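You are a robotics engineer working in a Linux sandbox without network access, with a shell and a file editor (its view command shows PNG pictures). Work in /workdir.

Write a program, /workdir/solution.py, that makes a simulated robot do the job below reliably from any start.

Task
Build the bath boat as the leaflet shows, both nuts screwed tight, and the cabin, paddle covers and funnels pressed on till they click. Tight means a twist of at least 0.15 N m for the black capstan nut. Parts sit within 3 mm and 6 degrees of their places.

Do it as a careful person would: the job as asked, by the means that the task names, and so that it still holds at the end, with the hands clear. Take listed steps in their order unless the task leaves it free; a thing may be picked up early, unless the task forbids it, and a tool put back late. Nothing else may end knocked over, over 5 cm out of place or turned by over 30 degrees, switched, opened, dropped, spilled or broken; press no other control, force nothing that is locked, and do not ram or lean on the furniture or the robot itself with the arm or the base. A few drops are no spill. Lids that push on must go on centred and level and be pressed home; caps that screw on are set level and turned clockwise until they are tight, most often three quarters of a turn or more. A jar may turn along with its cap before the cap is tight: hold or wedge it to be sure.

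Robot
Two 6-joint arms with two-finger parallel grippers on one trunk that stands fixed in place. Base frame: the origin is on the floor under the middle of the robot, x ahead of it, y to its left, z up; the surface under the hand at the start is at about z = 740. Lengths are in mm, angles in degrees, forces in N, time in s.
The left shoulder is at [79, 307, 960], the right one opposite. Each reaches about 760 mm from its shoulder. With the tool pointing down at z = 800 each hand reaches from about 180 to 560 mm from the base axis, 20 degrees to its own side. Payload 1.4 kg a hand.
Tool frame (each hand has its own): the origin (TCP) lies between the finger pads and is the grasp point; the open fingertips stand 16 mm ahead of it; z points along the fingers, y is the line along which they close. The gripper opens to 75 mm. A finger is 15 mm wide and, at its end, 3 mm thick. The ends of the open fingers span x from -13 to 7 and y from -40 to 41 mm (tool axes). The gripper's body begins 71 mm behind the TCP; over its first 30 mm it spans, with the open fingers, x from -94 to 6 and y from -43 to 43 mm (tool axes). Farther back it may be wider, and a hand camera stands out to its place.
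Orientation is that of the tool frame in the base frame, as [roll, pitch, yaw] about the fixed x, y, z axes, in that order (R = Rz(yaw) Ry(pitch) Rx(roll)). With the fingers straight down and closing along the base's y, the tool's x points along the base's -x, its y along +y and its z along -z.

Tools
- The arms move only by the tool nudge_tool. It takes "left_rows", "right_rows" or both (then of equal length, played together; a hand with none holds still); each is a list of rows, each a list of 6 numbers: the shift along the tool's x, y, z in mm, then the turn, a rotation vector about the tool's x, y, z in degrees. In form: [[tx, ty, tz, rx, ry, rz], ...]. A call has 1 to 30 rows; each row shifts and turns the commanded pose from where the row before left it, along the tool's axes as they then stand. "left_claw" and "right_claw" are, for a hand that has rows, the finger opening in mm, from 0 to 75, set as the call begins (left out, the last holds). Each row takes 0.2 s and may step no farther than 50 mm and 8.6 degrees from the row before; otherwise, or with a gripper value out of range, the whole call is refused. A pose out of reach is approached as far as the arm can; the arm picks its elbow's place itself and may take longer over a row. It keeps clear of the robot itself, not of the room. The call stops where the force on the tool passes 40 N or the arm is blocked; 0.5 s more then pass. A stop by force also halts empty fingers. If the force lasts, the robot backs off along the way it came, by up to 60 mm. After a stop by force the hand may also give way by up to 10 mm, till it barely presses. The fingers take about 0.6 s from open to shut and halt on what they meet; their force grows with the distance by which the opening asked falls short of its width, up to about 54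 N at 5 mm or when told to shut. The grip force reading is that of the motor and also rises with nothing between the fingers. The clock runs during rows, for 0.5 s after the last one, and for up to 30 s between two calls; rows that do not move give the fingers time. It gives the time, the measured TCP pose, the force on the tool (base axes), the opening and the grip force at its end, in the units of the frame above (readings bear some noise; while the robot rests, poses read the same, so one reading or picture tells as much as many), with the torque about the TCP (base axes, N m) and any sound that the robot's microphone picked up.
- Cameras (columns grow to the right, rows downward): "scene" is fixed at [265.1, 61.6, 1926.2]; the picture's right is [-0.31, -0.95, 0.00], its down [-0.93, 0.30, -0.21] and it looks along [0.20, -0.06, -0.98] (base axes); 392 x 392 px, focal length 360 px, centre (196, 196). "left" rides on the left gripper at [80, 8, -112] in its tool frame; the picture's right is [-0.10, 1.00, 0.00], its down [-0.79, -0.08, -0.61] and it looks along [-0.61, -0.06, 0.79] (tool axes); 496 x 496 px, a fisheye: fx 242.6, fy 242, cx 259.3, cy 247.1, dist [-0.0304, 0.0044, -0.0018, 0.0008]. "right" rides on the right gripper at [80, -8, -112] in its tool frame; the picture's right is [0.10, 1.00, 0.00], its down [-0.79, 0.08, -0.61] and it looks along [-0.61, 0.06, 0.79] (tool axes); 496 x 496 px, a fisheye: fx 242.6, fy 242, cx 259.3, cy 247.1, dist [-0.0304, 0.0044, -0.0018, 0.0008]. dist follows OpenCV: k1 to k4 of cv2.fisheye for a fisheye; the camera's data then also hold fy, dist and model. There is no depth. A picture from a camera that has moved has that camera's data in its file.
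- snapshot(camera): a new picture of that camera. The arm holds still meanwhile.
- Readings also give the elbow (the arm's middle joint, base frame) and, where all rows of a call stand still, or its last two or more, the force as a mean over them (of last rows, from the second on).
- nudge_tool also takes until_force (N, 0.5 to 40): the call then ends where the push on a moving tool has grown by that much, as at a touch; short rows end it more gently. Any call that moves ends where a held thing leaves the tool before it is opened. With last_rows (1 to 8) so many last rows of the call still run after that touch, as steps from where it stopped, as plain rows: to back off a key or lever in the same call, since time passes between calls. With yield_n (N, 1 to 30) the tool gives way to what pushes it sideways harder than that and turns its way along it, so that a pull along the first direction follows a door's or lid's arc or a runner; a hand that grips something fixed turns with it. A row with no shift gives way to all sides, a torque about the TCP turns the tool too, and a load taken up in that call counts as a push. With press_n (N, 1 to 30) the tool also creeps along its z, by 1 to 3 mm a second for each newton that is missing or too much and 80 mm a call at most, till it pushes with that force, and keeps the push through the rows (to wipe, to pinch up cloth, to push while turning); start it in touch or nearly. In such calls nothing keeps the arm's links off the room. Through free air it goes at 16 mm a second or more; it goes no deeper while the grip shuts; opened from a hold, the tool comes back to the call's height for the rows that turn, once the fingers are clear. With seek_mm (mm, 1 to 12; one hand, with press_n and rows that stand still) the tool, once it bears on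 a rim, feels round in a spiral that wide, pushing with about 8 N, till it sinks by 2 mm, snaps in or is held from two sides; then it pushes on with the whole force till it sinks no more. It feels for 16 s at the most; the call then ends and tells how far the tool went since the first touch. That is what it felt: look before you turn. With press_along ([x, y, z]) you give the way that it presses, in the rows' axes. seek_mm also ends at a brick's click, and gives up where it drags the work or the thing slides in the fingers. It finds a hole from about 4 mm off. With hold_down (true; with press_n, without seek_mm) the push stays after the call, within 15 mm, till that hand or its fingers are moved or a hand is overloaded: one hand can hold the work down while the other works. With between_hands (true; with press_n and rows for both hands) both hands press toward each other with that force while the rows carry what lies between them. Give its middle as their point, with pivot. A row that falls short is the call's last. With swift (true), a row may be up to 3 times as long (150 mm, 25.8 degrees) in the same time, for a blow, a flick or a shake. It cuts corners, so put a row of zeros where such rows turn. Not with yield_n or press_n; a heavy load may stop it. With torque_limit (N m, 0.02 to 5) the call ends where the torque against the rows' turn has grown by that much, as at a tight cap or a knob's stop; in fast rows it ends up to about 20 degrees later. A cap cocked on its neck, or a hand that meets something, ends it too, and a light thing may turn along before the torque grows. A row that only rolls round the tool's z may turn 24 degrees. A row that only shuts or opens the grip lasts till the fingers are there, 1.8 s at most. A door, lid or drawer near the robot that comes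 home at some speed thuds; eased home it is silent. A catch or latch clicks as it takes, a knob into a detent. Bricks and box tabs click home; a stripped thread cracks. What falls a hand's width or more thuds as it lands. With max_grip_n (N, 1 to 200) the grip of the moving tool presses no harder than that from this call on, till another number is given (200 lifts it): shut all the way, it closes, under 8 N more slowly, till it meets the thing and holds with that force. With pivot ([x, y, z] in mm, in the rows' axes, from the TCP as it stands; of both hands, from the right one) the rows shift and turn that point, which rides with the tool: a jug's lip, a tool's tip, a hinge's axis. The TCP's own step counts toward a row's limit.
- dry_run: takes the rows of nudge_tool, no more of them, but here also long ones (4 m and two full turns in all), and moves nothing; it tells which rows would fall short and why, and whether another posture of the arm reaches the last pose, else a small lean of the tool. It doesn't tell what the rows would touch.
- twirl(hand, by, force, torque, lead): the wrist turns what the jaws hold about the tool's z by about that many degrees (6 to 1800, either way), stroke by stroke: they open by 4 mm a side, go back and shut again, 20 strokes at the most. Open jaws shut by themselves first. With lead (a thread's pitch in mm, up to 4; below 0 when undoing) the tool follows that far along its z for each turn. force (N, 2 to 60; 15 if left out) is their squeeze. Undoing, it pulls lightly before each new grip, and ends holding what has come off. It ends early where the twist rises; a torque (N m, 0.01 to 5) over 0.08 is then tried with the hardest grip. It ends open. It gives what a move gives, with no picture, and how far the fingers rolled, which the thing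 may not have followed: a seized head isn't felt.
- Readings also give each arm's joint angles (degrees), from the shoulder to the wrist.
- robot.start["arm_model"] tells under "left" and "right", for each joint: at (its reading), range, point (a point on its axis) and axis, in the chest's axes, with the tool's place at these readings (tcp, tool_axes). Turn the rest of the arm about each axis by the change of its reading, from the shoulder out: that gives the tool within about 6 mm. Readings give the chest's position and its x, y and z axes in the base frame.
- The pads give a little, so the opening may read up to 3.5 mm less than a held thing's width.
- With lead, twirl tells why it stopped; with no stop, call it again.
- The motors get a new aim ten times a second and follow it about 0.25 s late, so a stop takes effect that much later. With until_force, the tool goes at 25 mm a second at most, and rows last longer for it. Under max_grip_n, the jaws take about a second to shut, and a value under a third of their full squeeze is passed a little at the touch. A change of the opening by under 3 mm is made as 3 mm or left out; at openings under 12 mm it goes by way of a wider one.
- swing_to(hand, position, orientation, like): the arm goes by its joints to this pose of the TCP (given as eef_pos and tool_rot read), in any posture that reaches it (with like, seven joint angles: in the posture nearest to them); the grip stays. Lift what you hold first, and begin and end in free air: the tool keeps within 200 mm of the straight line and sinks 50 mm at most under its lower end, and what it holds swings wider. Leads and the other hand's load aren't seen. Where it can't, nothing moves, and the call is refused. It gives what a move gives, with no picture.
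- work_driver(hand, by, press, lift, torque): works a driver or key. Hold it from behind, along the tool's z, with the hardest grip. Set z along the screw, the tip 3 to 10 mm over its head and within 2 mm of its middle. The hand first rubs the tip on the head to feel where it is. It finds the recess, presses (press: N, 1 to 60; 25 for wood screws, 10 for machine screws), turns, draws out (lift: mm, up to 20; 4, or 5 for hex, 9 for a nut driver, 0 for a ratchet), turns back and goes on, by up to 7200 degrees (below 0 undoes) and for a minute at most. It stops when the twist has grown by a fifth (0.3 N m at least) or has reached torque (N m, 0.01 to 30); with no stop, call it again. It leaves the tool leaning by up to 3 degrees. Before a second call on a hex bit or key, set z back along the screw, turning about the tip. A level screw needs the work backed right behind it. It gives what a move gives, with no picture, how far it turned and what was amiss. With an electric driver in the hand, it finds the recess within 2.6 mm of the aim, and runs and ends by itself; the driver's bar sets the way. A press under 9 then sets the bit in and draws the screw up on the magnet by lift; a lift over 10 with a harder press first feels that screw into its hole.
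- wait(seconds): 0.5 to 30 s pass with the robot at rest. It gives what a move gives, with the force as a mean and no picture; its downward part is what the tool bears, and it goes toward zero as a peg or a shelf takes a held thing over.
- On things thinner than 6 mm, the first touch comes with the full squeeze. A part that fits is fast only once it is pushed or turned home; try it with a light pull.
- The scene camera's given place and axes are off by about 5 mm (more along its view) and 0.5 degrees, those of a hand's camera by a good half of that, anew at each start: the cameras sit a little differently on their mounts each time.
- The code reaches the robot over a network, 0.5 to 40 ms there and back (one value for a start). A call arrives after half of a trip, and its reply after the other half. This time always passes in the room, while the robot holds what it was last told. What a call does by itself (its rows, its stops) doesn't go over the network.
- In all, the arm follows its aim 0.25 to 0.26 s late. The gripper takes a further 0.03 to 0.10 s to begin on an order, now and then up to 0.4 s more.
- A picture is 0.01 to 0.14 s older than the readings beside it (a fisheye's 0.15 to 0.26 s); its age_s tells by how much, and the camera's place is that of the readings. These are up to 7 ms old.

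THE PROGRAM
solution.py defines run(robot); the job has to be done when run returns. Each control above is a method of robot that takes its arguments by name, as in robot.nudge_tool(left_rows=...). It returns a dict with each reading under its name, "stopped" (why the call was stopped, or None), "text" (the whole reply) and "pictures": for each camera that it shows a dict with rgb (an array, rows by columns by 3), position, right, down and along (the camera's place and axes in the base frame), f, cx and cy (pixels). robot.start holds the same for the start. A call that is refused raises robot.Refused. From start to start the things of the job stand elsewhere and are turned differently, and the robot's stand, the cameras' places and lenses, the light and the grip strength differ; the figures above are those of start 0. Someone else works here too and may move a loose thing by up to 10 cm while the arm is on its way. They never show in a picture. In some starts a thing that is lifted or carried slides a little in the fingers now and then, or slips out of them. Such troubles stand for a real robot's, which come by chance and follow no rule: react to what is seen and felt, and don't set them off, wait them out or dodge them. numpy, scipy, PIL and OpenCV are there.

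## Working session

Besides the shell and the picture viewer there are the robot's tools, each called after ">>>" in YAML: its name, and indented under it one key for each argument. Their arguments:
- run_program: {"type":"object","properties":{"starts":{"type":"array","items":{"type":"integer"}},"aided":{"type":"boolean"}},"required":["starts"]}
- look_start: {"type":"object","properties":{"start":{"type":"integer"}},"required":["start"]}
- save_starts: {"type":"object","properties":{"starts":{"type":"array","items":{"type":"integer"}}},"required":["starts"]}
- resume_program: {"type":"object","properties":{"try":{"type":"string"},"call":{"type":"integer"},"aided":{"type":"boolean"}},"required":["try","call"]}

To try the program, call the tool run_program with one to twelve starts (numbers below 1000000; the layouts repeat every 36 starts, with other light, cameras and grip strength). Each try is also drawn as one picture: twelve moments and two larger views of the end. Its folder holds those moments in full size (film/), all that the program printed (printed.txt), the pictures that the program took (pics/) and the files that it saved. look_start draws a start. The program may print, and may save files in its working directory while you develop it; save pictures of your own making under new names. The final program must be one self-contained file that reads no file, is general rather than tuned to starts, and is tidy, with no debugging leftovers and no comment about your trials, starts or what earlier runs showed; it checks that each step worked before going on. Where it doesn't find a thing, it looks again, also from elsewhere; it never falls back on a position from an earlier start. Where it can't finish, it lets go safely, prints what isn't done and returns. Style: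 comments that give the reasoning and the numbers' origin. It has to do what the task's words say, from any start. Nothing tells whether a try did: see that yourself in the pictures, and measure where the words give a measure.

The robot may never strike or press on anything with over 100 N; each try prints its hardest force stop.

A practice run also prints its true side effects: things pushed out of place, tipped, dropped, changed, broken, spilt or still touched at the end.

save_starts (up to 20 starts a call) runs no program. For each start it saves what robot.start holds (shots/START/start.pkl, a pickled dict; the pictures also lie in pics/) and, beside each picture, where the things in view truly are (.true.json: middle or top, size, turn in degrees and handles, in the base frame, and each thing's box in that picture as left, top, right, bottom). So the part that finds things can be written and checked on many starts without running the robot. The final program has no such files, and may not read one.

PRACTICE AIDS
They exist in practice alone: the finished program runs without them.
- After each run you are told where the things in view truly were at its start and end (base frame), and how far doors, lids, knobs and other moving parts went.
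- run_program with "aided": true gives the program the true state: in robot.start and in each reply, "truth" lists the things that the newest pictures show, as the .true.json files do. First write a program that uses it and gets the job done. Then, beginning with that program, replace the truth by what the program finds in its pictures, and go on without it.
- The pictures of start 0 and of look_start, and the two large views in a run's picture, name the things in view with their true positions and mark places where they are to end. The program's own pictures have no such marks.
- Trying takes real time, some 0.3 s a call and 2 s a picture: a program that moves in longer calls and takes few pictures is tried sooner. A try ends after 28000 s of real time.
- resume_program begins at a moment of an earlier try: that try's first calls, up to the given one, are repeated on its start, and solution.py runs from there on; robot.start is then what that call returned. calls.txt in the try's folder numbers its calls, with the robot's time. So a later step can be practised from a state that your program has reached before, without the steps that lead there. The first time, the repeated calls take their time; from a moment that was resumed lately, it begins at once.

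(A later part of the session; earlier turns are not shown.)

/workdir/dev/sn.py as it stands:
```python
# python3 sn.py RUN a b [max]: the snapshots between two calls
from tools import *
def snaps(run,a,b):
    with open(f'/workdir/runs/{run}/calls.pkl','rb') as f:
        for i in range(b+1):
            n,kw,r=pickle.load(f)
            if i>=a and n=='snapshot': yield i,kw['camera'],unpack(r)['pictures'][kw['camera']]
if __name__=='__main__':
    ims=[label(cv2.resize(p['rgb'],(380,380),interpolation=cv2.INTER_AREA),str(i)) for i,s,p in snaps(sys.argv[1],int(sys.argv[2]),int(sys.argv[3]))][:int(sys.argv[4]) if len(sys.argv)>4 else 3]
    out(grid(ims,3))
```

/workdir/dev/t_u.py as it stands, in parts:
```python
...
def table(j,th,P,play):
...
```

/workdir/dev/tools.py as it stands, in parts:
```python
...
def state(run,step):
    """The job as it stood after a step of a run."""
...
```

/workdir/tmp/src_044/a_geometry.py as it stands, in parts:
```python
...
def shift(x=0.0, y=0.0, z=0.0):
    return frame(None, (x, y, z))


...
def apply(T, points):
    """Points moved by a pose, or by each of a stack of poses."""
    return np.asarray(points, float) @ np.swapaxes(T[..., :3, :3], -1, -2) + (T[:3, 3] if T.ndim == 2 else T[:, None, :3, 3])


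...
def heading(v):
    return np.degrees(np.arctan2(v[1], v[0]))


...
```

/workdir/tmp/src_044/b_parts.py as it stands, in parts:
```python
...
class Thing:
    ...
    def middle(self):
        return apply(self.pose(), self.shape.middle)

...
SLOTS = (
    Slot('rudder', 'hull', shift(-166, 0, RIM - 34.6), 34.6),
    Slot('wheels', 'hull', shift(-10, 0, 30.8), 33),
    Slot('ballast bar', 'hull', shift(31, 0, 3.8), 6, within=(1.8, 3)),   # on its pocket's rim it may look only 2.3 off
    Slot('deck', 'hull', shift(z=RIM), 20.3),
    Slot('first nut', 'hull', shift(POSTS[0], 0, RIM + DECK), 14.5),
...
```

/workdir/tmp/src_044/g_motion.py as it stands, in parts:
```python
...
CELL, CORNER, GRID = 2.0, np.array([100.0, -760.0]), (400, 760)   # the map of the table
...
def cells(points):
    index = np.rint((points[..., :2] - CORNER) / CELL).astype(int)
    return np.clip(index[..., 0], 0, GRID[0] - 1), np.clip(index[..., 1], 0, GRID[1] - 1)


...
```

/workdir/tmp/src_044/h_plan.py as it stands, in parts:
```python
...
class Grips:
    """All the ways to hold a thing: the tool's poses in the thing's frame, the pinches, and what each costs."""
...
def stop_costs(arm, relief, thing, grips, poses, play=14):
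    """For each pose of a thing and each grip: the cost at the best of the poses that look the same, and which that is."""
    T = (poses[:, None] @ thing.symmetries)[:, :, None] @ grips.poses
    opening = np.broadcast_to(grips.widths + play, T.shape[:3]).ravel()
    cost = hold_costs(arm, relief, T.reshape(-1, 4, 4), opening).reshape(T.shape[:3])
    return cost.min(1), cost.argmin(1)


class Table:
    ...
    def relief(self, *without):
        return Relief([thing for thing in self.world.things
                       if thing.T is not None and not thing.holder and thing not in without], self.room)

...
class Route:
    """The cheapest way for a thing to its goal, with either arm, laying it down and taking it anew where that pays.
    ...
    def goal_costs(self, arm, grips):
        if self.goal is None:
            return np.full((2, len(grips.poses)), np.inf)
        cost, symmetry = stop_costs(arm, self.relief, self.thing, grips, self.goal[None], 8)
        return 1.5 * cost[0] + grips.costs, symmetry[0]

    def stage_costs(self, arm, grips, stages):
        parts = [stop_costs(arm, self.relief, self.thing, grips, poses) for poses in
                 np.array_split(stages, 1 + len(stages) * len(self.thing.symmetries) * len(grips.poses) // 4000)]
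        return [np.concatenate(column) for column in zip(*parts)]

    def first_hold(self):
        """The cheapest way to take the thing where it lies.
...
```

View /workdir/tmp/m.png

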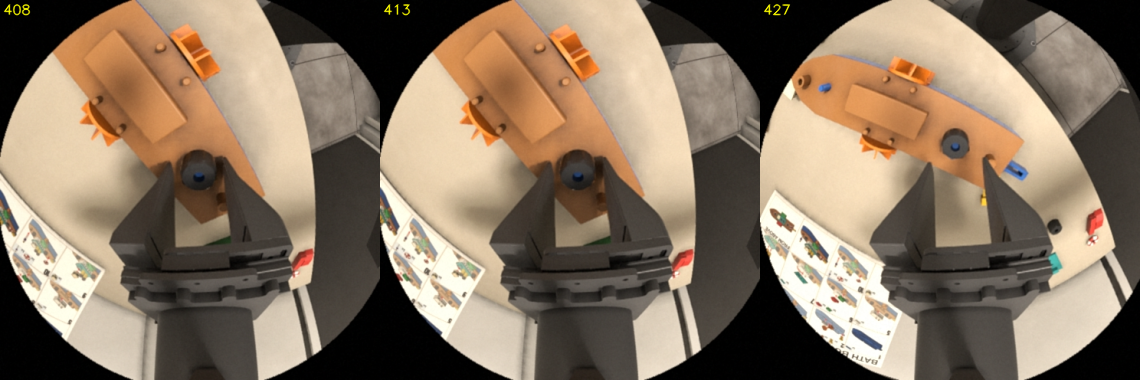

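```bash
cd /workdir; sed -n 60,231p src/b_parts.py
```

```text
        s.cylinder(x, 0, 3.8, CABIN, 53, WHITE)
    for x in range(-34, 35, 17):
        for side in (90, -90):
            s.cylinder(0, 0, 3.7, 19.5, 19.8, PANE, shift(x, 0, 23) @ turn(x=side))
    return s.finish()


def cover_shape(colour):
    arch = [(-31, 0), (-25.7, 11), (-11.9, 18.1), (11.9, 18.1), (25.7, 11), (31, 0)]
    return Shape().box(-28, 28, 3.6, 18.3, 0, 16.5, colour).prism(arch, 18.25, -3.6, colour, turn(x=90)).finish()


def roof_shape():
    s = Shape().box(-53, 53, -24, 24, 0, ROOF, TEAL).box(21.9, 42.1, -10.1, 10.1, ROOF, 15.7, TEAL)
    for x in PEGS:
        s.cylinder(x - 1, 0, 4.6, 0, ROOF, None)
    return s.finish()


def funnel_shape():
    return Shape().cylinder(0, 0, 10.5, 0, 32.3, YELLOW).cylinder(0, 0, 10.5, 32.3, 42, BLACK).cylinder(0, 0, 4.3, 0, 42, None).finish()


def wheelhouse_shape():
    s = Shape().box(-14, 14, -14, 14, 0, 25.5, CREAM).box(-15.5, 15.5, -15.5, 15.5, 25.5, 28, CREAM)
    for angle in range(0, 360, 90):
        s.box(14, 14.3, -9, 9, 12.2, 21.1, PANE, turn(z=angle))
    return s.finish()


def ring_shape():
    return Shape().torus(12.4, 5.1, 5.1, STRIPED).finish()


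def mast_shape():
    s = Shape().cylinder(0, 0, 3.5, 0, 72, WHITE).cylinder(0, 0, 8, 45.7, 57, PURPLE)
    return s.cylinder(0, 0, 4.5, 72, 79, YELLOW, outlined=False).finish()


def holder_shape():
    """The wooden stand of the wheels and the mast, with its origin on the table under the wheels."""
    s = Shape(1.5).box(-38, 113, -41, 41, 0, 8, WOOD).box(68, 98, -26, -15, 8, 26, WOOD)
    for y in (-25, 25):
        s.box(-10, 10, y - 3, y + 3, 8, 40, WOOD).box(-4, 4, y - 3, y + 3, 31, 40, None)
    return s.cylinder(*SOCKET, 7.3, 8, 22, WOOD).cylinder(*SOCKET, 4.1, 8, 22, None).finish()


def leaflet_shape():
    """An A3 card that leans on a prop, with its origin where its face meets the table; a little wider, to be safe."""
    return Shape(20).prism([(-3, 0), (270 * LEAN - 3, 270), (175, 270), (210, 0)], -222, 222, GLARE, turn(x=90)).finish()


def hand_shapes(opening):
    """The fingers, and the gripper's body as far as it hides things from the camera."""
    fingers = Shape(1.5)
    for side in (1, -1):
        rings = [[(x, side * (opening / 2 + y), z) for x, y in ((back, 0), (front, 0), (front, thick), (back, thick))]
                 for z, back, front, thick in FINGER]
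        for low, high in zip(rings, rings[1:]):
            fingers.loft(low, high, HAND)
    return fingers.finish()


HAND_BODY = Shape(20).box(-94, 9, -62, 62, -240, -54, HAND).finish()
HAND_CAMERA = Shape(20).box(9, 105, -30, 30, -150, -92, HAND).finish()


def resting(shape, R):
    """The pose in which a shape, turned by R, lies on the plane z = 0 with its middle over the origin."""
    middle = apply(R, shape.middle)
    return shift(-middle[0], -middle[1], -apply(R, shape.corners)[:, 2].min()) @ R


class Thing:
    """A body with a pose: in the base frame, or in the tool's frame while an arm holds it.

    colours: those that give it away in a picture. rests: the ways it is laid down; tumbles: those it may fall into.
    folds: how often it looks the same in a turn about its own z (0: round). perch: its height on the holder.
    pinches: where the fingers can take it, as (middle, the axis they close along, width, how poor a hold that is).
    """

    def __init__(self, name, shape, colours=(), pinches=(), rests=(turn(),), tumbles=(), folds=1, perch=0.0):
        self.name, self.shape, self.colours, self.pinches, self.folds = name, shape, colours, pinches, folds
        self.rests, self.tumbles = ([resting(shape, R) for R in ways] for ways in (rests, tumbles))
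        self.perches = [raised(resting(shape, turn()), perch)] * bool(perch)
        self.stands = self.perches or self.rests   # how it is looked for
        self.symmetries = np.array([turn(z=angle) for angle in np.arange(0, 360, 360 / (folds or 36))])
        if name == 'wheels':
            self.symmetries = np.array([turn(y=angle) @ S for angle in range(0, 360, 15) for S in self.symmetries])
        side = np.sort(shape.high - shape.low)
        self.least = 0.04 * side[1] * side[2] if name in ('mast', 'life ring') else 0.15 * side[0] * side[2]
        self.T, self.holder, self.states, self.lost, self.tumbled = None, None, None, False, False

    def pose(self):
        return self.holder.pose() @ self.T if self.holder else self.T

    def middle(self):
        return apply(self.pose(), self.shape.middle)

    def axle(self):
        """The direction about which it can roll as it lies; zero if it can't."""
        return self.T[:3, 2] * (not self.folds and abs(self.T[2, 2]) < 0.5)


def kit():
    X, Y, Z = 0, 1, 2
    level, port, starboard, keel_up = (turn(x=angle) for angle in (0, -90, 90, 180))
    nut = nut_shape(), [BLACK], [((0, 0, 13), X, 26, 0), ((0, 0, 9.5), Z, 19, 1)], [level], [starboard], 0
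    funnel = (funnel_shape(), [YELLOW], [((0, 0, z), X, 21.2, cost) for z, cost in ((31, 0), (14, 2), (38, 4), (4, 4))]
              + [((0, 0, 21), Z, 42, 1)], [level, starboard], [keel_up], 0)
    # High up, where a cover's arch is narrower than its block; the farther outboard, the more room beside the cabin.
    cover = ([((0, y, z), X, 56, cost) for y, z, cost in ((9, 15.5, 0), (6, 15.5, 0.15), (3, 15.5, 0.5), (12, 8, 2))]
             + [((0, 0, 11), Y, 36.5, 0.3), ((0, 0, 9), Z, 18.1, 1)], [level], [port, starboard, keel_up])
    return [
        Thing('hull', hull_shape(), [BLUE], [((x, y, 30), Y, 4, 0) for x in (-26, 6) for y in (-35, 35)]),
        Thing('deck', deck_shape(), [BROWN],
              [((-8, 0, 14), Y, 30, 0)] + [((-10, y, 12.8), X, 35.8, 2) for y in (-29.5, 29.5)]),
        Thing('wheels', wheels_shape(), [ORANGE], [((0, 0, 0), X, 12.8, 0)], folds=2, perch=10),
        Thing('rudder', rudder_shape(), [YELLOW], [((0, 1.7, 42.7), X, 27, 0)], [turn(x=82)], folds=2),
        Thing('cabin', cabin_shape(), [WHITE], [((0, 0, 28), Y, 39, 0), ((-16, 0, 47), X, 35.6, 1)]
              + [((15, y, CABIN / 2), Z, CABIN, 1) for y in (-14, 14)], [level, starboard, port]),
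        Thing('green cover', cover_shape(GREEN), [GREEN], *cover),
        Thing('red cover', cover_shape(RED), [RED], *cover),
        # On its back the roof rests on its block and its aft edge. Stood nearly on end, it falls right side up.
        Thing('roof', roof_shape(), [TEAL], [((31.6, 0, 12), axis, 20.2, 0) for axis in (X, Y)] + [((42, 0, 2.5), Y, 48, 2)],
              tumbles=[turn(y=188), turn(y=-82)]),
        Thing('first nut', *nut),
        Thing('second nut', *nut),
        Thing('first funnel', *funnel),
        Thing('second funnel', *funnel),
        Thing('life ring', ring_shape(), [RED], [((0, 0, 5.1), X, 35, 0)], folds=0),
        Thing('mast', mast_shape(), [PURPLE], [((0, 0, 51.3), X, 16, 0)], [turn(x=85)], folds=0, perch=8),
        # Held any lower, the fingertips come down on the rim of the bar's pocket.
        Thing('ballast bar', bar_shape(), [STEEL], [((0, 0, 17.5), Y, 17.6, 0), ((0, 0, 17.5), X, 50, 0.5)], folds=2),
        Thing('wheelhouse', wheelhouse_shape(), [CREAM], [((0, 0, 25), X, 31, 0), ((0, 0, 8), X, 28, 2)],
              tumbles=[turn(x=87), keel_up], folds=4),
        Thing('holder', holder_shape()),
        Thing('leaflet', leaflet_shape())]


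class Slot:
    """Where a part belongs: its pose on the part below, and how far it slides down to get there.

    A part that clicks has a spot to press on, right over what it clicks onto.
    within: how many mm and degrees off it may look, of the 3 and 6 that the task allows.
    """

    def __init__(self, part, base, T, depth, spot=None, within=(2.7, 5)):
        self.part, self.base, self.T, self.depth, self.spot, self.within = part, base, T, depth, spot, within
        self.screws = 'nut' in part
        self.rest = 7.5 if self.screws else 2 if spot else 0   # the last of the way, which takes turning or pressing


# The leaflet's steps, in its order.
SLOTS = (
    Slot('rudder', 'hull', shift(-166, 0, RIM - 34.6), 34.6),
    Slot('wheels', 'hull', shift(-10, 0, 30.8), 33),
    Slot('ballast bar', 'hull', shift(31, 0, 3.8), 6, within=(1.8, 3)),   # on its pocket's rim it may look only 2.3 off
    Slot('deck', 'hull', shift(z=RIM), 20.3),
    Slot('first nut', 'hull', shift(POSTS[0], 0, RIM + DECK), 14.5),
    Slot('second nut', 'hull', shift(POSTS[1], 0, RIM + DECK), 14.5),
    Slot('cabin', 'deck', shift(-6, 0, DECK), 12, (11, 0, CABIN)),
    Slot('green cover', 'deck', shift(-10, -40.4, DECK), 8.7, (0, 10, 16.5)),
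    Slot('red cover', 'deck', shift(-10, 40.4, DECK) @ turn(z=180), 8.7, (0, 10, 16.5)),
    Slot('roof', 'cabin', shift(1, 0, CABIN), 19),
    Slot('first funnel', 'cabin', shift(PEGS[0], 0, CABIN + ROOF), 14, (0, 0, 42)),
    Slot('second funnel', 'cabin', shift(PEGS[1], 0, CABIN + ROOF), 14, (0, 0, 42)),
    Slot('wheelhouse', 'roof', shift(32, 0, ROOF), 11),
    Slot('life ring', 'deck', shift(-127, 0, DECK), 13),
    Slot('mast', 'deck', shift(112, 0, DECK), 14, within=(2.7, 2.2)))   # leaning in its socket, its top is 7 mm off
# Once the deck is on, the fingers have no room beside the rudder: it is let go halfway in, and slides home by itself.
RUDDER_HALFWAY = Slot('rudder', 'hull', shift(-166, 0, RIM - 17), 17)
```

```bash
cd /workdir/dev; export OMP_NUM_THREADS=1; python3 sn.py 044_start22 1076 1110 8
```

```text
(no output)
```

View /workdir/tmp/m.png

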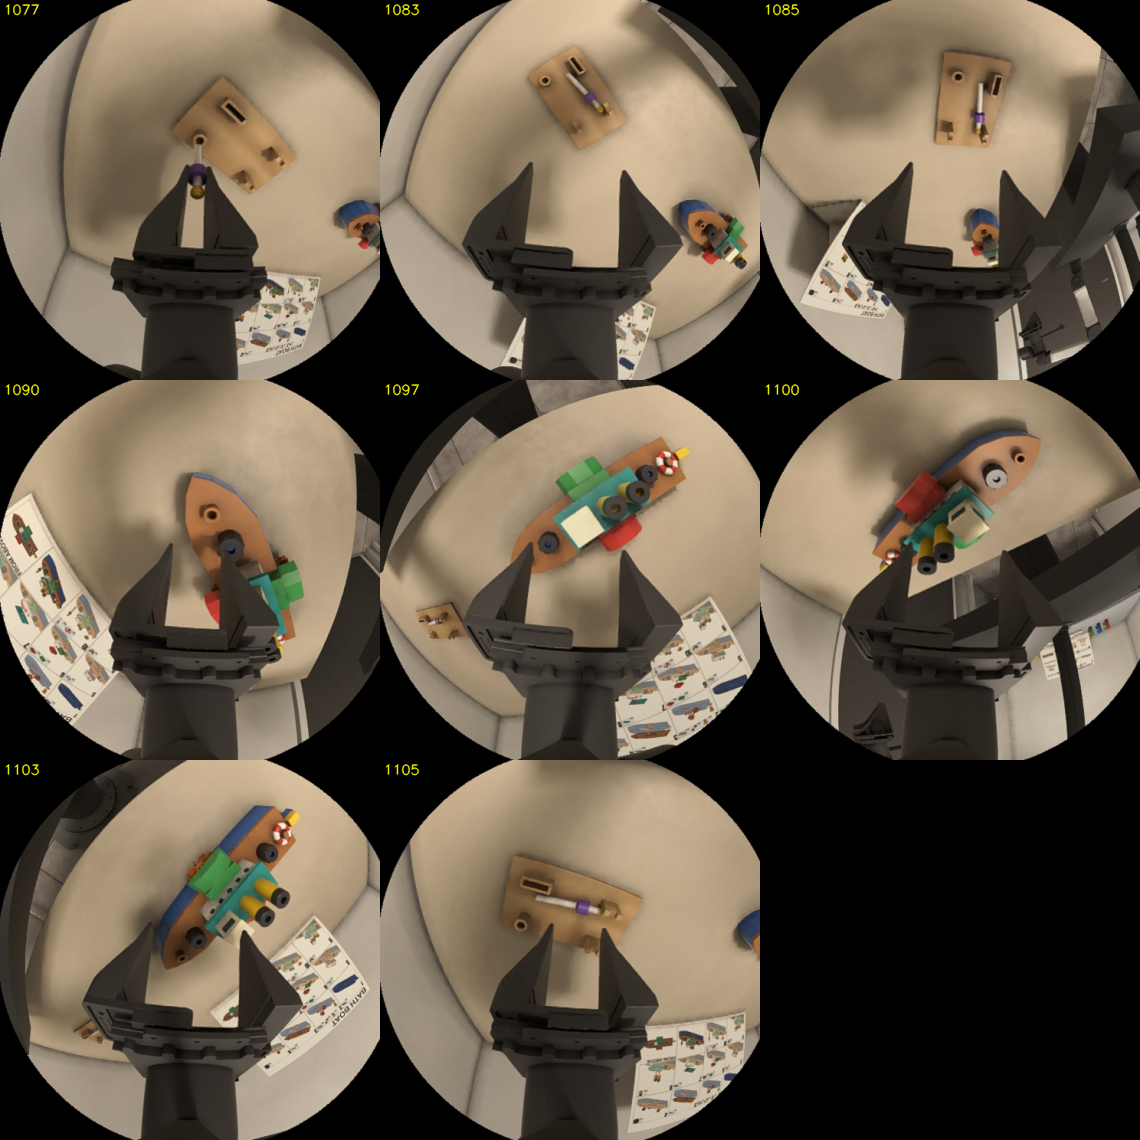

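```bash
cd /workdir; dev/lg 044_20 2 "misfit|observe|fit |sightings" | cut -c1-200 | head -70; cd dev; python3 sn.py 044_start20 62 150 12
```

```text
== 2 rudder call 62
 drag rudder [573 -189 745] -126 right touch [-5 7 46] lean 11 way [-40 -69 0] call 62
 #64 see r rudde 1.20/173
 #66 see r rudde 1.15/151
 find rudder call 72
 found at [538 -250 745] up [0 1 0.1] call 78
 drag rudder [538 -250 745] -120 right touch [-3 7 46] lean 5 way [25 43 0] call 78
 #80 see r rudde 1.02/175
 #82 see r rudde 0.96/172
 find rudder call 88
 found at [558 -216 745] up [0 1 0.1] call 93
 drag rudder [558 -216 745] -121 right touch [-3 7 46] lean 5 way [-25 -43 0] call 93
 #96 see r rudde 0.96/170
 #98 see r rudde 1.08/184
 find rudder call 104
 found at [537 -253 745] up [0 1 0.1] call 110
 drag rudder [537 -253 745] -118 right touch [-3 7 46] lean 5 way [25 43 0] call 110
 #112 see r rudde 1.02/174
 #114 see r rudde 0.88/180
 find rudder call 120
 found at [557 -218 745] up [0 1 0.1] call 125
 drag rudder [557 -218 745] -119 right touch [-3 7 46] lean 5 way [-17 -47 0] call 125
 #128 see r rudde 1.07/170
 #130 see r rudde 1.01/165
 find rudder call 136
 found at [544 -255 745] up [0 1 0.1] call 142
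 drag rudder [544 -255 745] -117 right touch [-3 7 46] lean 5 way [17 47 0] call 142
 #144 see r rudde 1.06/175
 #146 see r rudde 1.07/176
 find rudder call 152
 found at [558 -223 745] up [0 1 0.1] call 157
 drag rudder [558 -223 745] -120 right touch [-3 7 46] lean 5 way [-17 -47 0] call 157
 #160 see r rudde 1.15/164
 #162 see r rudde 0.88/170
Setback: the rudder gets no nearer to its place.
 find rudder call 171
 found at [544 -262 745] up [0 1 0.1] call 176
 drag rudder [544 -262 745] -118 right touch [2 7 40] lean 7 way [17 47 0] call 176
 #179 see r rudde 1.04/180
 #181 see r rudde 1.11/260
 find rudder call 187
Setback: the rudder is nowhere to be seen.
 find rudder call 220
 found at [540 -257 745] up [0 1 0.1] call 249
 drag rudder [540 -257 745] -121 right touch [2 8 40] lean 7 way [17 47 0] call 249
 #252 see r rudde! 0.40/185
Setback: the rudder is not where it was.
 find rudder call 255
Setback: the rudder is nowhere to be seen.
 find rudder call 287
Setback: the rudder is nowhere to be seen.
 find rudder call 320
Setback: the rudder is nowhere to be seen.
 find rudder call 353
Setback: the rudder is nowhere to be seen.
 find rudder call 386
Setback: the rudder is nowhere to be seen.
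 find rudder call 419
Setback: the rudder is nowhere to be seen.
 find rudder call 452
Setback: the rudder is nowhere to be seen.
 find rudder call 485
Setback: the rudder is nowhere to be seen.
 find rudder call 518
Setback: the rudder is nowhere to be seen.
 find rudder call 551
Setback: the rudder is nowhere to be seen.
 find rudder call 584
Setback: the rudder is nowhere to be seen.
 find rudder call 617
```

View /workdir/tmp/m.png

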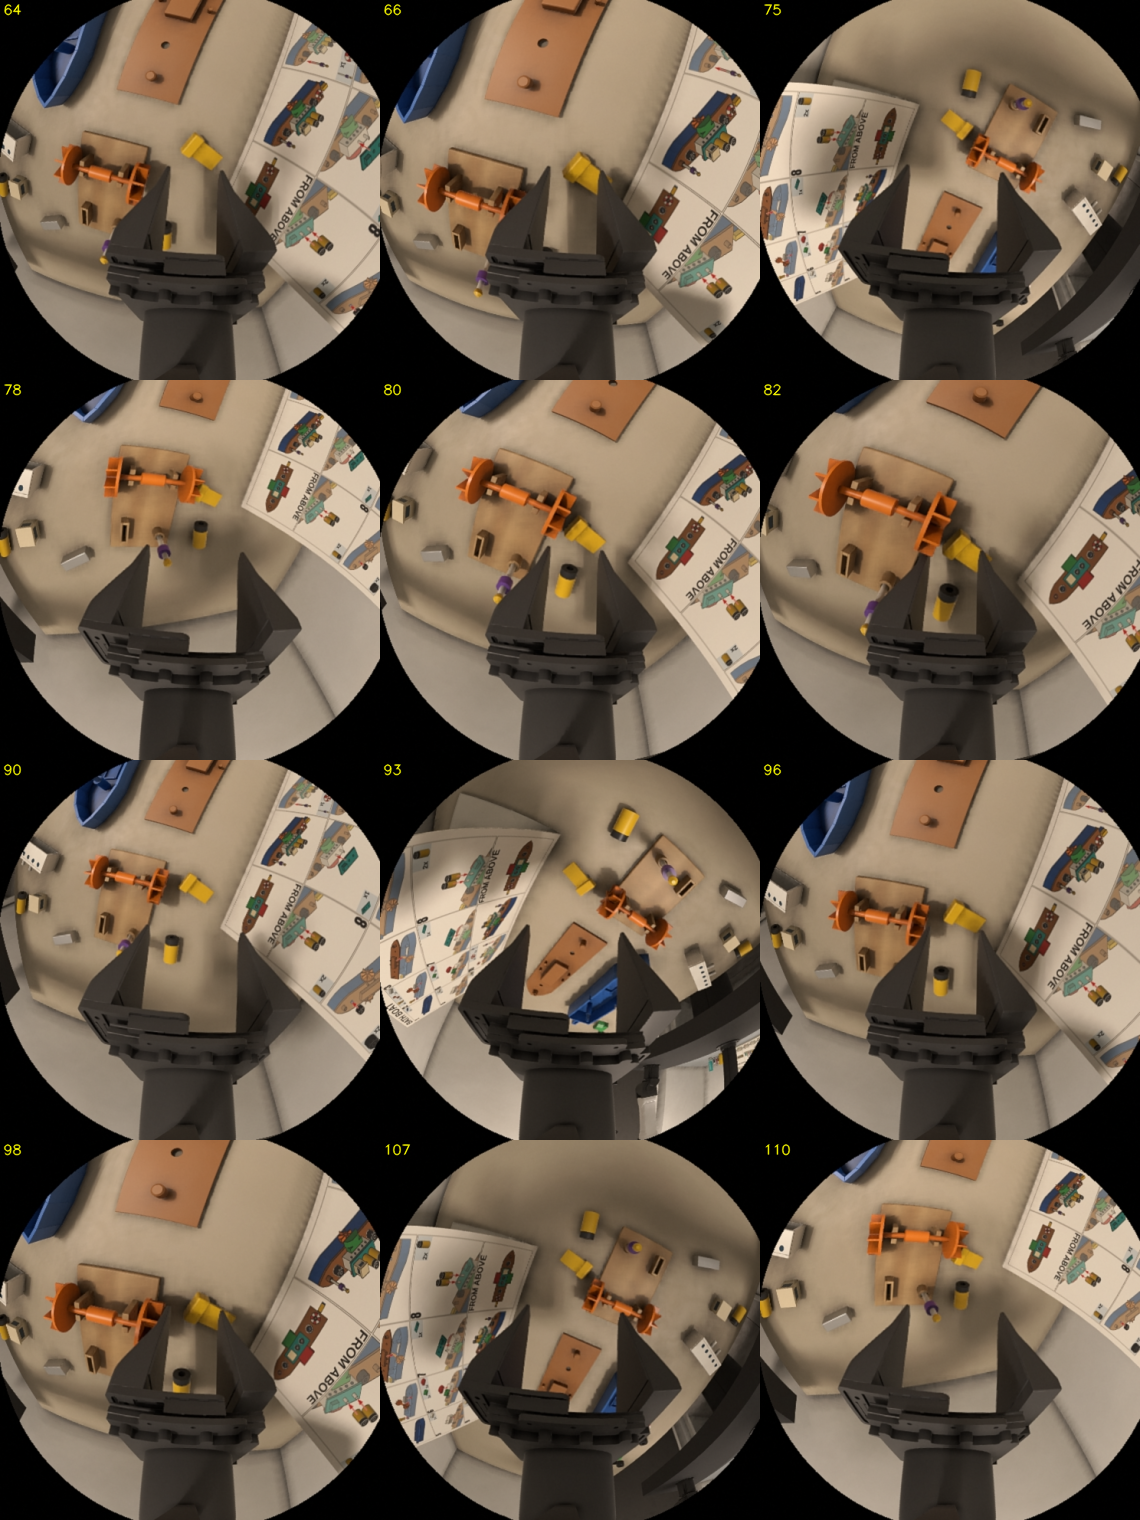

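```bash
cd /workdir; cat dev/tools.py | head -90; cat src/g_motion.py | sed -n 1,110p
```

```text
from vis import *
from harness import *
from j_job import *
NAMES={'blue boat hull':['hull'],'steel ballast bar':['ballast bar'],'orange paddle wheels':['wheels'],'yellow rudder':['rudder'],'brown boat deck':['deck'],'teal cabin roof':['roof'],'cream wheelhouse':['wheelhouse'],'white mast':['mast'],'life ring':['life ring'],'black capstan nut':['first nut','second nut'],'red paddle cover':['red cover'],'green paddle cover':['green cover'],'white boat cabin':['cabin'],'yellow boat funnel':['first funnel','second funnel']}
def load(s):
    j=pickle.load(open(f'/workdir/tmp/job{s}.pkl','rb'))
    for p in j.pictures:
        p.rgb=p.raw.astype(np.float32)*(TABLE_RGB/p.table).astype(np.float32);p.rgb/=p.lighting()[...,None]
        p.T=p.arm.pose_at(p.q+p.play*np.eye(6)[0])@p.arm.mount
    for a in j.world.arms: a.q=a.parked
    return j
def truths(s):
    D={}
    for t in truth(s):
        D[[n for n in NAMES[t['name']] if n not in D][0]]=t
    return D
def true_poses(t,thing):
    c=np.array(t['centre']);n=thing.name;Z=turn(z=t['yaw']);Rs=[Z]
    if 'cover' in n: Rs=[Z,Z@turn(z=180)]
    if t['tilt']>20:
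        if 'funnel' in n: Rs=[turn(z=a)@turn(y=90) for a in range(0,360,15)]
        else: Rs=[Z@turn(x=a*t['tilt']) for a in(1,-1)]
    return [frame(R,c)@shift(*-thing.shape.middle) for R in Rs]
LEAF={0:(735,-146,-19),1:(585,195,8),2:(555,-80,-2),3:(630,155,0),4:(705,80,-4),6:(720,20,0),7:(705,15,-6),8:(805,108,6),9:(630,-100,-10),10:(555,-135,-6),11:(740,-125,-16),12:(590,150,2),13:(660,65,12),14:(655,-140,4),15:(685,-95,-2)}
def leaf(s):
    if s%36 in LEAF: x,y,a=LEAF[s%36];return shift(x,y,740)@turn(z=a)
def leaf_gap(L,P):
    x,y,z=apply(inv(L),P.reshape(-1,3)).T
    return np.maximum.reduce([(LEAN*z-x)*.866,np.abs(y)-212,z-262]).min()
def state(run,step):
    """The job as it stood after a step of a run."""
    st=pickle.load(open(f'/workdir/runs/{run}/state{step}.pkl','rb'))
    job=Job(SimpleNamespace(start=pickle.load(open('/workdir/shots/0/start.pkl','rb'))));job.world.P=st['P'];job.world.table=st['table']
    for a,v in zip(job.world.arms,st['arms']): vars(a).update(v)
    for t in job.things:
        if t.name in st['things']: t.T=st['things'][t.name];t.stands,t.lost=st['more'][t.name]
    job.table=Table.__new__(Table);vars(job.table).update(st['tab']);job.table.world=job.world
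    job.boat[:]=[job.part[n] for n in st['boat']];job.hands=Hands(job.world,job.table,job.boat);job.moored=st['moored']
    return job
def pictures_of(job,run,a,b):
    P=[]
    with open(f'/workdir/runs/{run}/calls.pkl','rb') as f:
        for i in range(b+1):
            n,kw,r=pickle.load(f)
            if i<a-3 or not isinstance(r,dict): continue
            if n=='snapshot':
                if i>=a:
                    job.world.robot=SimpleNamespace(snapshot=lambda camera:unpack(r));P.append(job.world.look(job.world.arms[kw['camera']=='right']));P[-1].n=i
            elif 'left_eef_pos' in r:
                for arm in job.world.arms: arm.read(r)
    return P
from f_search import *

# -------------------------------------------------------------------- motion

SHELF = 145     # the hand keeps this far ahead, off the shelf under the robot's chest
CELL, CORNER, GRID = 2.0, np.array([100.0, -760.0]), (400, 760)   # the map of the table


def finger_points():
    """Points all over the shut fingers, closest together near their tips."""
    z = np.array([16, 13, 10, 6, 2, -3, -8, -14, -20, -27, -34, -41, -49, -57, -68.0])
    sections = np.array(FINGER)[::-1]
    front, thick = (np.interp(z, sections[:, 0], sections[:, k]) for k in (2, 3))
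    back = np.interp(z, [-54, -11, 4, 16], [-94, -28.2, -17.1, -5.9])   # their backs flare out, unseen by the hand's camera
    return np.vstack([np.c_[back + a * (front - back), side * (0.01 + b * thick), z]
                      for side in (1, -1) for a in (0, 0.33, 0.67, 1) for b in (0, 1)])


def body_points():
    """Points on the gripper's body and on its camera, which stands out by 15 mm beyond its lens."""
    def skin(low, high, step):
        grid = np.stack(np.meshgrid(*[np.linspace(a, b, int((b - a) / step) + 2) for a, b in zip(low, high)]), -1).reshape(-1, 3)
        return grid[((grid == low) | (grid == high)).any(1)]
    camera = apply(shift(80, 0, -112) @ turn(y=-37.7), skin((-17, -28, -25), (17, 28, 5), 20))
    return np.vstack([skin((-94, -46, -205), (8, 46, -71), 30), camera])


FINGER_POINTS, BODY_POINTS = finger_points(), body_points()


def fingers_at(T, opening):
    """The fingers' points for a stack of poses, with one opening or one for each."""
    spread = np.sign(FINGER_POINTS[:, 1:2]) * np.reshape(opening, (-1, 1, 1)) / 2
    return apply(T, FINGER_POINTS) + spread * T[:, None, :3, 1]


def cells(points):
    index = np.rint((points[..., :2] - CORNER) / CELL).astype(int)
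    return np.clip(index[..., 0], 0, GRID[0] - 1), np.clip(index[..., 1], 0, GRID[1] - 1)


def grown(image, mm):
    size = 2 * int(mm / CELL) + 1
    return cv2.dilate(image, cv2.getStructuringElement(cv2.MORPH_ELLIPSE, (size, size)))


def convex_region(points):
    mask = np.zeros(GRID, np.uint8)
    return cv2.fillConvexPoly(mask, cv2.convexHull(np.stack(cells(points)[::-1], -1).astype(np.int32)), 1)


def depth_in(mask):
    """How far each cell lies inside a region, in mm."""
    return CELL * cv2.distanceTransform(mask.astype(np.uint8), cv2.DIST_L2, 5)


class Relief:
    """The heights of these things over the table's map; endless outside the room."""

    def __init__(self, things, room):
        self.height = np.full(GRID, TABLE_Z, np.float32)
        for thing in things:
            i, j = cells(apply(thing.T, thing.shape.corners))
            i, j = np.mgrid[i.min():i.max() + 1, j.min():j.max() + 1].reshape(2, -1)
            eye, R = thing.middle() + 1e5 * UP, thing.T[:3, :3]
            rays = unit(np.c_[CORNER + CELL * np.c_[i, j], 0 * i + TABLE_Z] - eye)
            top = eye[2] + rays[:, 2] * thing.shape.cast(apply(inv(thing.T), eye), rays @ R, UP @ R)[0]
            self.height[i, j] = np.maximum(self.height[i, j], top)
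        self.room, self.grown = room, {mm: grown(self.height, mm) for mm in (2, 6, 14)}
        self.leaflet = next((thing.T for thing in things if thing.name == 'leaflet'), None)

    def over(self, points, margin):
        """The least height of each set of points over whatever lies within the margin beside them."""
        return (points[..., 2] - self.grown[margin][cells(points)]).min(-1)

    def admits(self, arm, T):
        """For a stack of poses: whether the gripper's body is clear of things, walls and the other hand."""
        points = apply(T, BODY_POINTS)
        inside = self.room[cells(points)] & (points[..., 0] > SHELF) & (arm.sign * points[..., 1] > -260)
        return inside.all(-1) & (self.over(points, 14) > 5)


def load_points(arm, T):
    """Points on the hand and on what it holds, for a stack of poses."""
    points = [apply(T, BODY_POINTS), fingers_at(T, arm.opening)]
    if arm.held:
        points.append(apply(T @ arm.held.T, np.vstack([arm.held.shape.skeleton, arm.held.shape.corners])))
    return np.concatenate(points, axis=1)


def arm_points(arm, T):
    """Fewer of those points, and some round the links from the elbow on, which are about 60 mm thick."""
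    joints = arm.chain(arm.joints_for(T))[1]
    axis = np.concatenate([np.linspace(joints[:, 2], joints[:, 3], 7, axis=1), joints[:, 3:5].mean(1, keepdims=True)], axis=1)
    return np.concatenate([load_points(arm, T)[:, ::2]] + [axis + 30 * way for way in np.r_[np.eye(3), -np.eye(3)]], axis=1)


def skirting(arm, leaflet, T):
    """The leaflet is too tall to pass over. A row of poses that comes within 30 mm of it is drawn back before its plane."""
    x, y, z = apply(inv(leaflet), load_points(arm, T)).T
    depth = np.maximum(x - LEAN * z + 30, 0)
    if not (depth * (np.abs(y) < 245))[:, 1:-1].any():
        return T
    back = frame(None, -np.outer(depth.max(0), leaflet[:3, 0])) @ T
    return np.concatenate([np.linspace(T[0], back[0], 4), back[1:-1], np.linspace(back[-1], T[-1], 4)])


def way_to(arm, relief, goal):
    """The joints' path to a pose: up as far as the things along the way call for, across by the joints, and down."""
    start, end = arm.q, arm.joints_for(goal)
```

```bash
cd /workdir/dev; export OMP_NUM_THREADS=1; ls ../runs/044_start20/ | head -30; cat > t1.py <<'E'
from tools import *
import time
job=state('044_start20',1)
thing=job.part['rudder'];goal=job.part['hull'].T@SLOTS[0].T
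G=Grips(thing);print(len(G.poses))
t=time.time();r=Route(job.table,thing,G,goal);print('route',time.time()-t,r.first_hold().cost,np.isfinite(r.remaining).sum(1))
print('leaflet',job.part['leaflet'].T[:3,3],heading(job.part['leaflet'].T[:,0]))
for o in job.things:
    if o is not thing and o.T is not None and (np.linalg.norm(o.middle()-thing.middle())<250 or o.name=='leaflet'):
        t=time.time();r.relief=job.table.relief(thing,o);h=r.first_hold();print(o.name,o.middle().round(),h.cost,getattr(h,'skew',None),round(time.time()-t,1))
r.relief=job.table.relief(thing)
# map of holdability
for dx in range(20,-200,-20):
    row=''
    for dy in range(200,-260,-20):
        T=shift(dx,dy,0)@thing.T
        c=min((stop_costs(a,r.relief,thing,G,T[None])[0][0]+G.costs+rem).min() for a,rem in zip(r.arms,r.remaining))
        free=(r.relief.height[cells(apply(T,thing.shape.skeleton))]<=740).all()
        row+=('%3d'%c if np.isfinite(c) else '  .') if free else '  #'
    print(dx,row)
E
python3 t1.py
```

```text
calls.pkl
calls.txt
film
film.png
log.txt
looks.pkl
pics
printed.txt
solution.py
state0.pkl
state1.pkl
state2.pkl
state3.pkl
432
route 5.622997045516968 inf [38  0]
leaflet [650. -65. 740.] -14.0
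deck [543.  22. 750.] inf None 0.1
wheels [ 456. -207.  774.] inf None 0.1
first funnel [ 526. -314.  750.] inf None 0.1
mast [ 459. -295.  788.] inf None 0.1
holder [ 447. -244.  760.] inf None 0.1
leaflet [750. -90. 875.] inf None 0.1
20   #  #  #  .  .  .  .  .  .  .  #  #  #  #  #  #  .  .  .  .  .  .  .
0   #  #  #  #  #  #  #  .  .  .  .  .  .  .  #  .  .  .  .  .  .  .  .
-20   #  #  #  #  #  #  #  #  #  .  .  .  .  .  .  #  #  #  .  .  .  .  .
-40   #  #  #  #  #  #  #  #  #  .  .  #  #  .  .  #  #  #  #  .  .  .  .
-60   #  #  #  #  #  #  #  #  .  .  #  #  #  #  .  #  #  #  .  .  .  .  .
-80   #  #  #  #  #  #  #  #  .  #  #  #  #  #  #  #  #  #  .  .  .  .  .
-100   .  #  #  #  #  #  #  #  .  #  #  #  #  #  #  #  #  #  #  .  .  .  .
-120   #  #  #  #  #  #  #  .  #  #  #  #  #  #  #  #  #  #  .  .  .  .  .
-140   #  #  #  #  #  #  #  .  #  #  #  #  #  #  #  #  #  #  .  .  .  .  .
-160   #  #  #  #  #  #  #  #  #  #  #  #  #  #  #  #  #  #  .  .  .  .  .
-180   #  #  #  #  #  #  #  #  .  #  #  #  #  #  #  #  #  .  .  .  .  .  .
```

```bash
cd /workdir/dev; export OMP_NUM_THREADS=1; cat > t1.py <<'E'
from tools import *
import time
job=state('044_start20',1)
thing=job.part['rudder'];goal=job.part['hull'].T@SLOTS[0].T
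print('hull',job.part['hull'].T[:3,3],heading(job.part['hull'].T[:,0]),'goal',goal[:3,3])
G=Grips(thing)
r=Route(job.table,thing,G,goal)
gc=np.array([r.goal_costs(a,G)[0] for a in r.arms]);print(np.isfinite(gc).sum(1),gc.min(1))
cost=np.array([r.stage_costs(a,G,r.stages)[0] for a in r.arms])
m=apply(r.stages,[thing.shape.middle])[:,0].round()
for p in np.unique(m,axis=0):
    k=(m==p).all(1);print(p,k.sum(),np.isfinite(cost[:,k]).any(2).sum(1),np.isfinite(cost[:,k]).any(2).all(0).sum(),r.onward[k].min().round(1))
img=np.zeros(GRID+(3,),np.uint8);img[job.table.room]=60;img[job.table.ground]=(120,120,120);img[job.table.reserved]=(200,120,120);img[r.relief.height>740]=(0,160,255)
for p in m: img[cells(p)]=(0,0,255)
img=cv2.resize(img[::-1,::-1],None,fx=1.5,fy=1.5,interpolation=0);cv2.imwrite('../tmp/m.png',img)
E
python3 t1.py | head -70
```

```text
hull [406.95  25.01 740.2 ] -98.41223950929675 goal [431.23 189.23 745.21]
[38  0] [0.37  inf]
[ 208. -316.  745.] 2 [0 0] 0 inf
[ 220. -280.  745.] 3 [0 1] 0 inf
[220.  -4. 745.] 3 [3 3] 3 inf
[232. -64. 745.] 24 [20 24] 20 inf
[ 244. -304.  745.] 24 [ 0 14] 0 inf
[244.  68. 745.] 24 [24 24] 24 inf
[244. 104. 745.] 9 [9 9] 9 inf
[256. -88. 745.] 4 [1 2] 1 inf
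[256. -40. 745.] 24 [24 24] 24 inf
[256.  -4. 745.] 24 [24 24] 24 inf
[256.  32. 745.] 24 [24 24] 24 inf
[256. 188. 745.] 1 [1 0] 0 inf
[268. 224. 745.] 24 [24  6] 6 inf
[268. 260. 745.] 8 [8 3] 3 inf
[280. -64. 745.] 24 [24 24] 24 inf
[ 292. -280.  745.] 3 [0 2] 0 inf
[292. -28. 745.] 20 [20 20] 20 inf
[292.   8. 745.] 7 [7 7] 7 inf
[292.  44. 745.] 2 [2 2] 2 inf
[304. -88. 745.] 24 [24 24] 24 inf
[304. 188. 745.] 4 [3 1] 1 inf
[304. 368. 745.] 14 [14  0] 0 inf
[304. 416. 745.] 24 [24  0] 0 inf
[304. 464. 745.] 1 [1 0] 0 inf
[ 316. -256.  745.] 24 [ 1 24] 1 inf
[ 316. -208.  745.] 7 [0 6] 0 inf
[ 328. -124.  745.] 2 [1 2] 1 inf
[328. 164. 745.] 8 [8 8] 8 inf
[328. 392. 745.] 24 [24  0] 0 inf
[328. 440. 745.] 24 [24  0] 0 inf
[ 340. -232.  745.] 24 [ 3 24] 3 inf
[340. 476. 745.] 24 [24  0] 0 inf
[ 352. -196.  745.] 24 [11 24] 11 inf
[ 352. -160.  745.] 3 [3 3] 3 inf
[352. 308. 745.] 10 [10  0] 0 inf
[352. 344. 745.] 24 [24  0] 0 inf
[352. 416. 745.] 24 [24  0] 0 inf
[ 364. -340.  745.] 1 [0 1] 0 inf
[ 364. -256.  745.] 9 [1 9] 1 inf
[364. 452. 745.] 24 [24  0] 0 inf
[364. 500. 745.] 16 [16  0] 0 inf
[376. 368. 745.] 24 [24  0] 0 inf
[388. 260. 745.] 24 [24  0] 0 inf
[388. 296. 745.] 24 [24  0] 0 inf
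[388. 332. 745.] 24 [24  0] 0 inf
[388. 404. 745.] 24 [24  0] 0 inf
[388. 476. 745.] 24 [24  0] 0 inf
[388. 524. 745.] 6 [6 0] 0 inf
[ 400. -340.  745.] 2 [0 2] 0 inf
[400. 440. 745.] 24 [24  0] 0 inf
[412. 380. 745.] 24 [24  0] 0 inf
[412. 500. 745.] 24 [24  0] 0 inf
[424. 260. 745.] 4 [4 0] 0 inf
[424. 296. 745.] 24 [24  0] 0 inf
[424. 332. 745.] 18 [18  0] 0 inf
[424. 416. 745.] 24 [24  0] 0 inf
[424. 464. 745.] 24 [24  0] 0 inf
[424. 536. 745.] 9 [8 0] 0 inf
[448. 440. 745.] 9 [9 0] 0 inf
[448. 488. 745.] 24 [24  0] 0 inf
[ 460. -136.  745.] 2 [2 2] 2 inf
[460. 320. 745.] 4 [4 0] 0 inf
[472. 284. 745.] 24 [24  0] 0 inf
[472. 464. 745.] 2 [2 0] 0 inf
[ 496. -148.  745.] 1 [0 1] 0 inf
[496. 236. 745.] 15 [15  0] 0 inf
[508. 272. 745.] 24 [24  0] 0 inf
[508. 308. 745.] 12 [12  0] 0 inf
```

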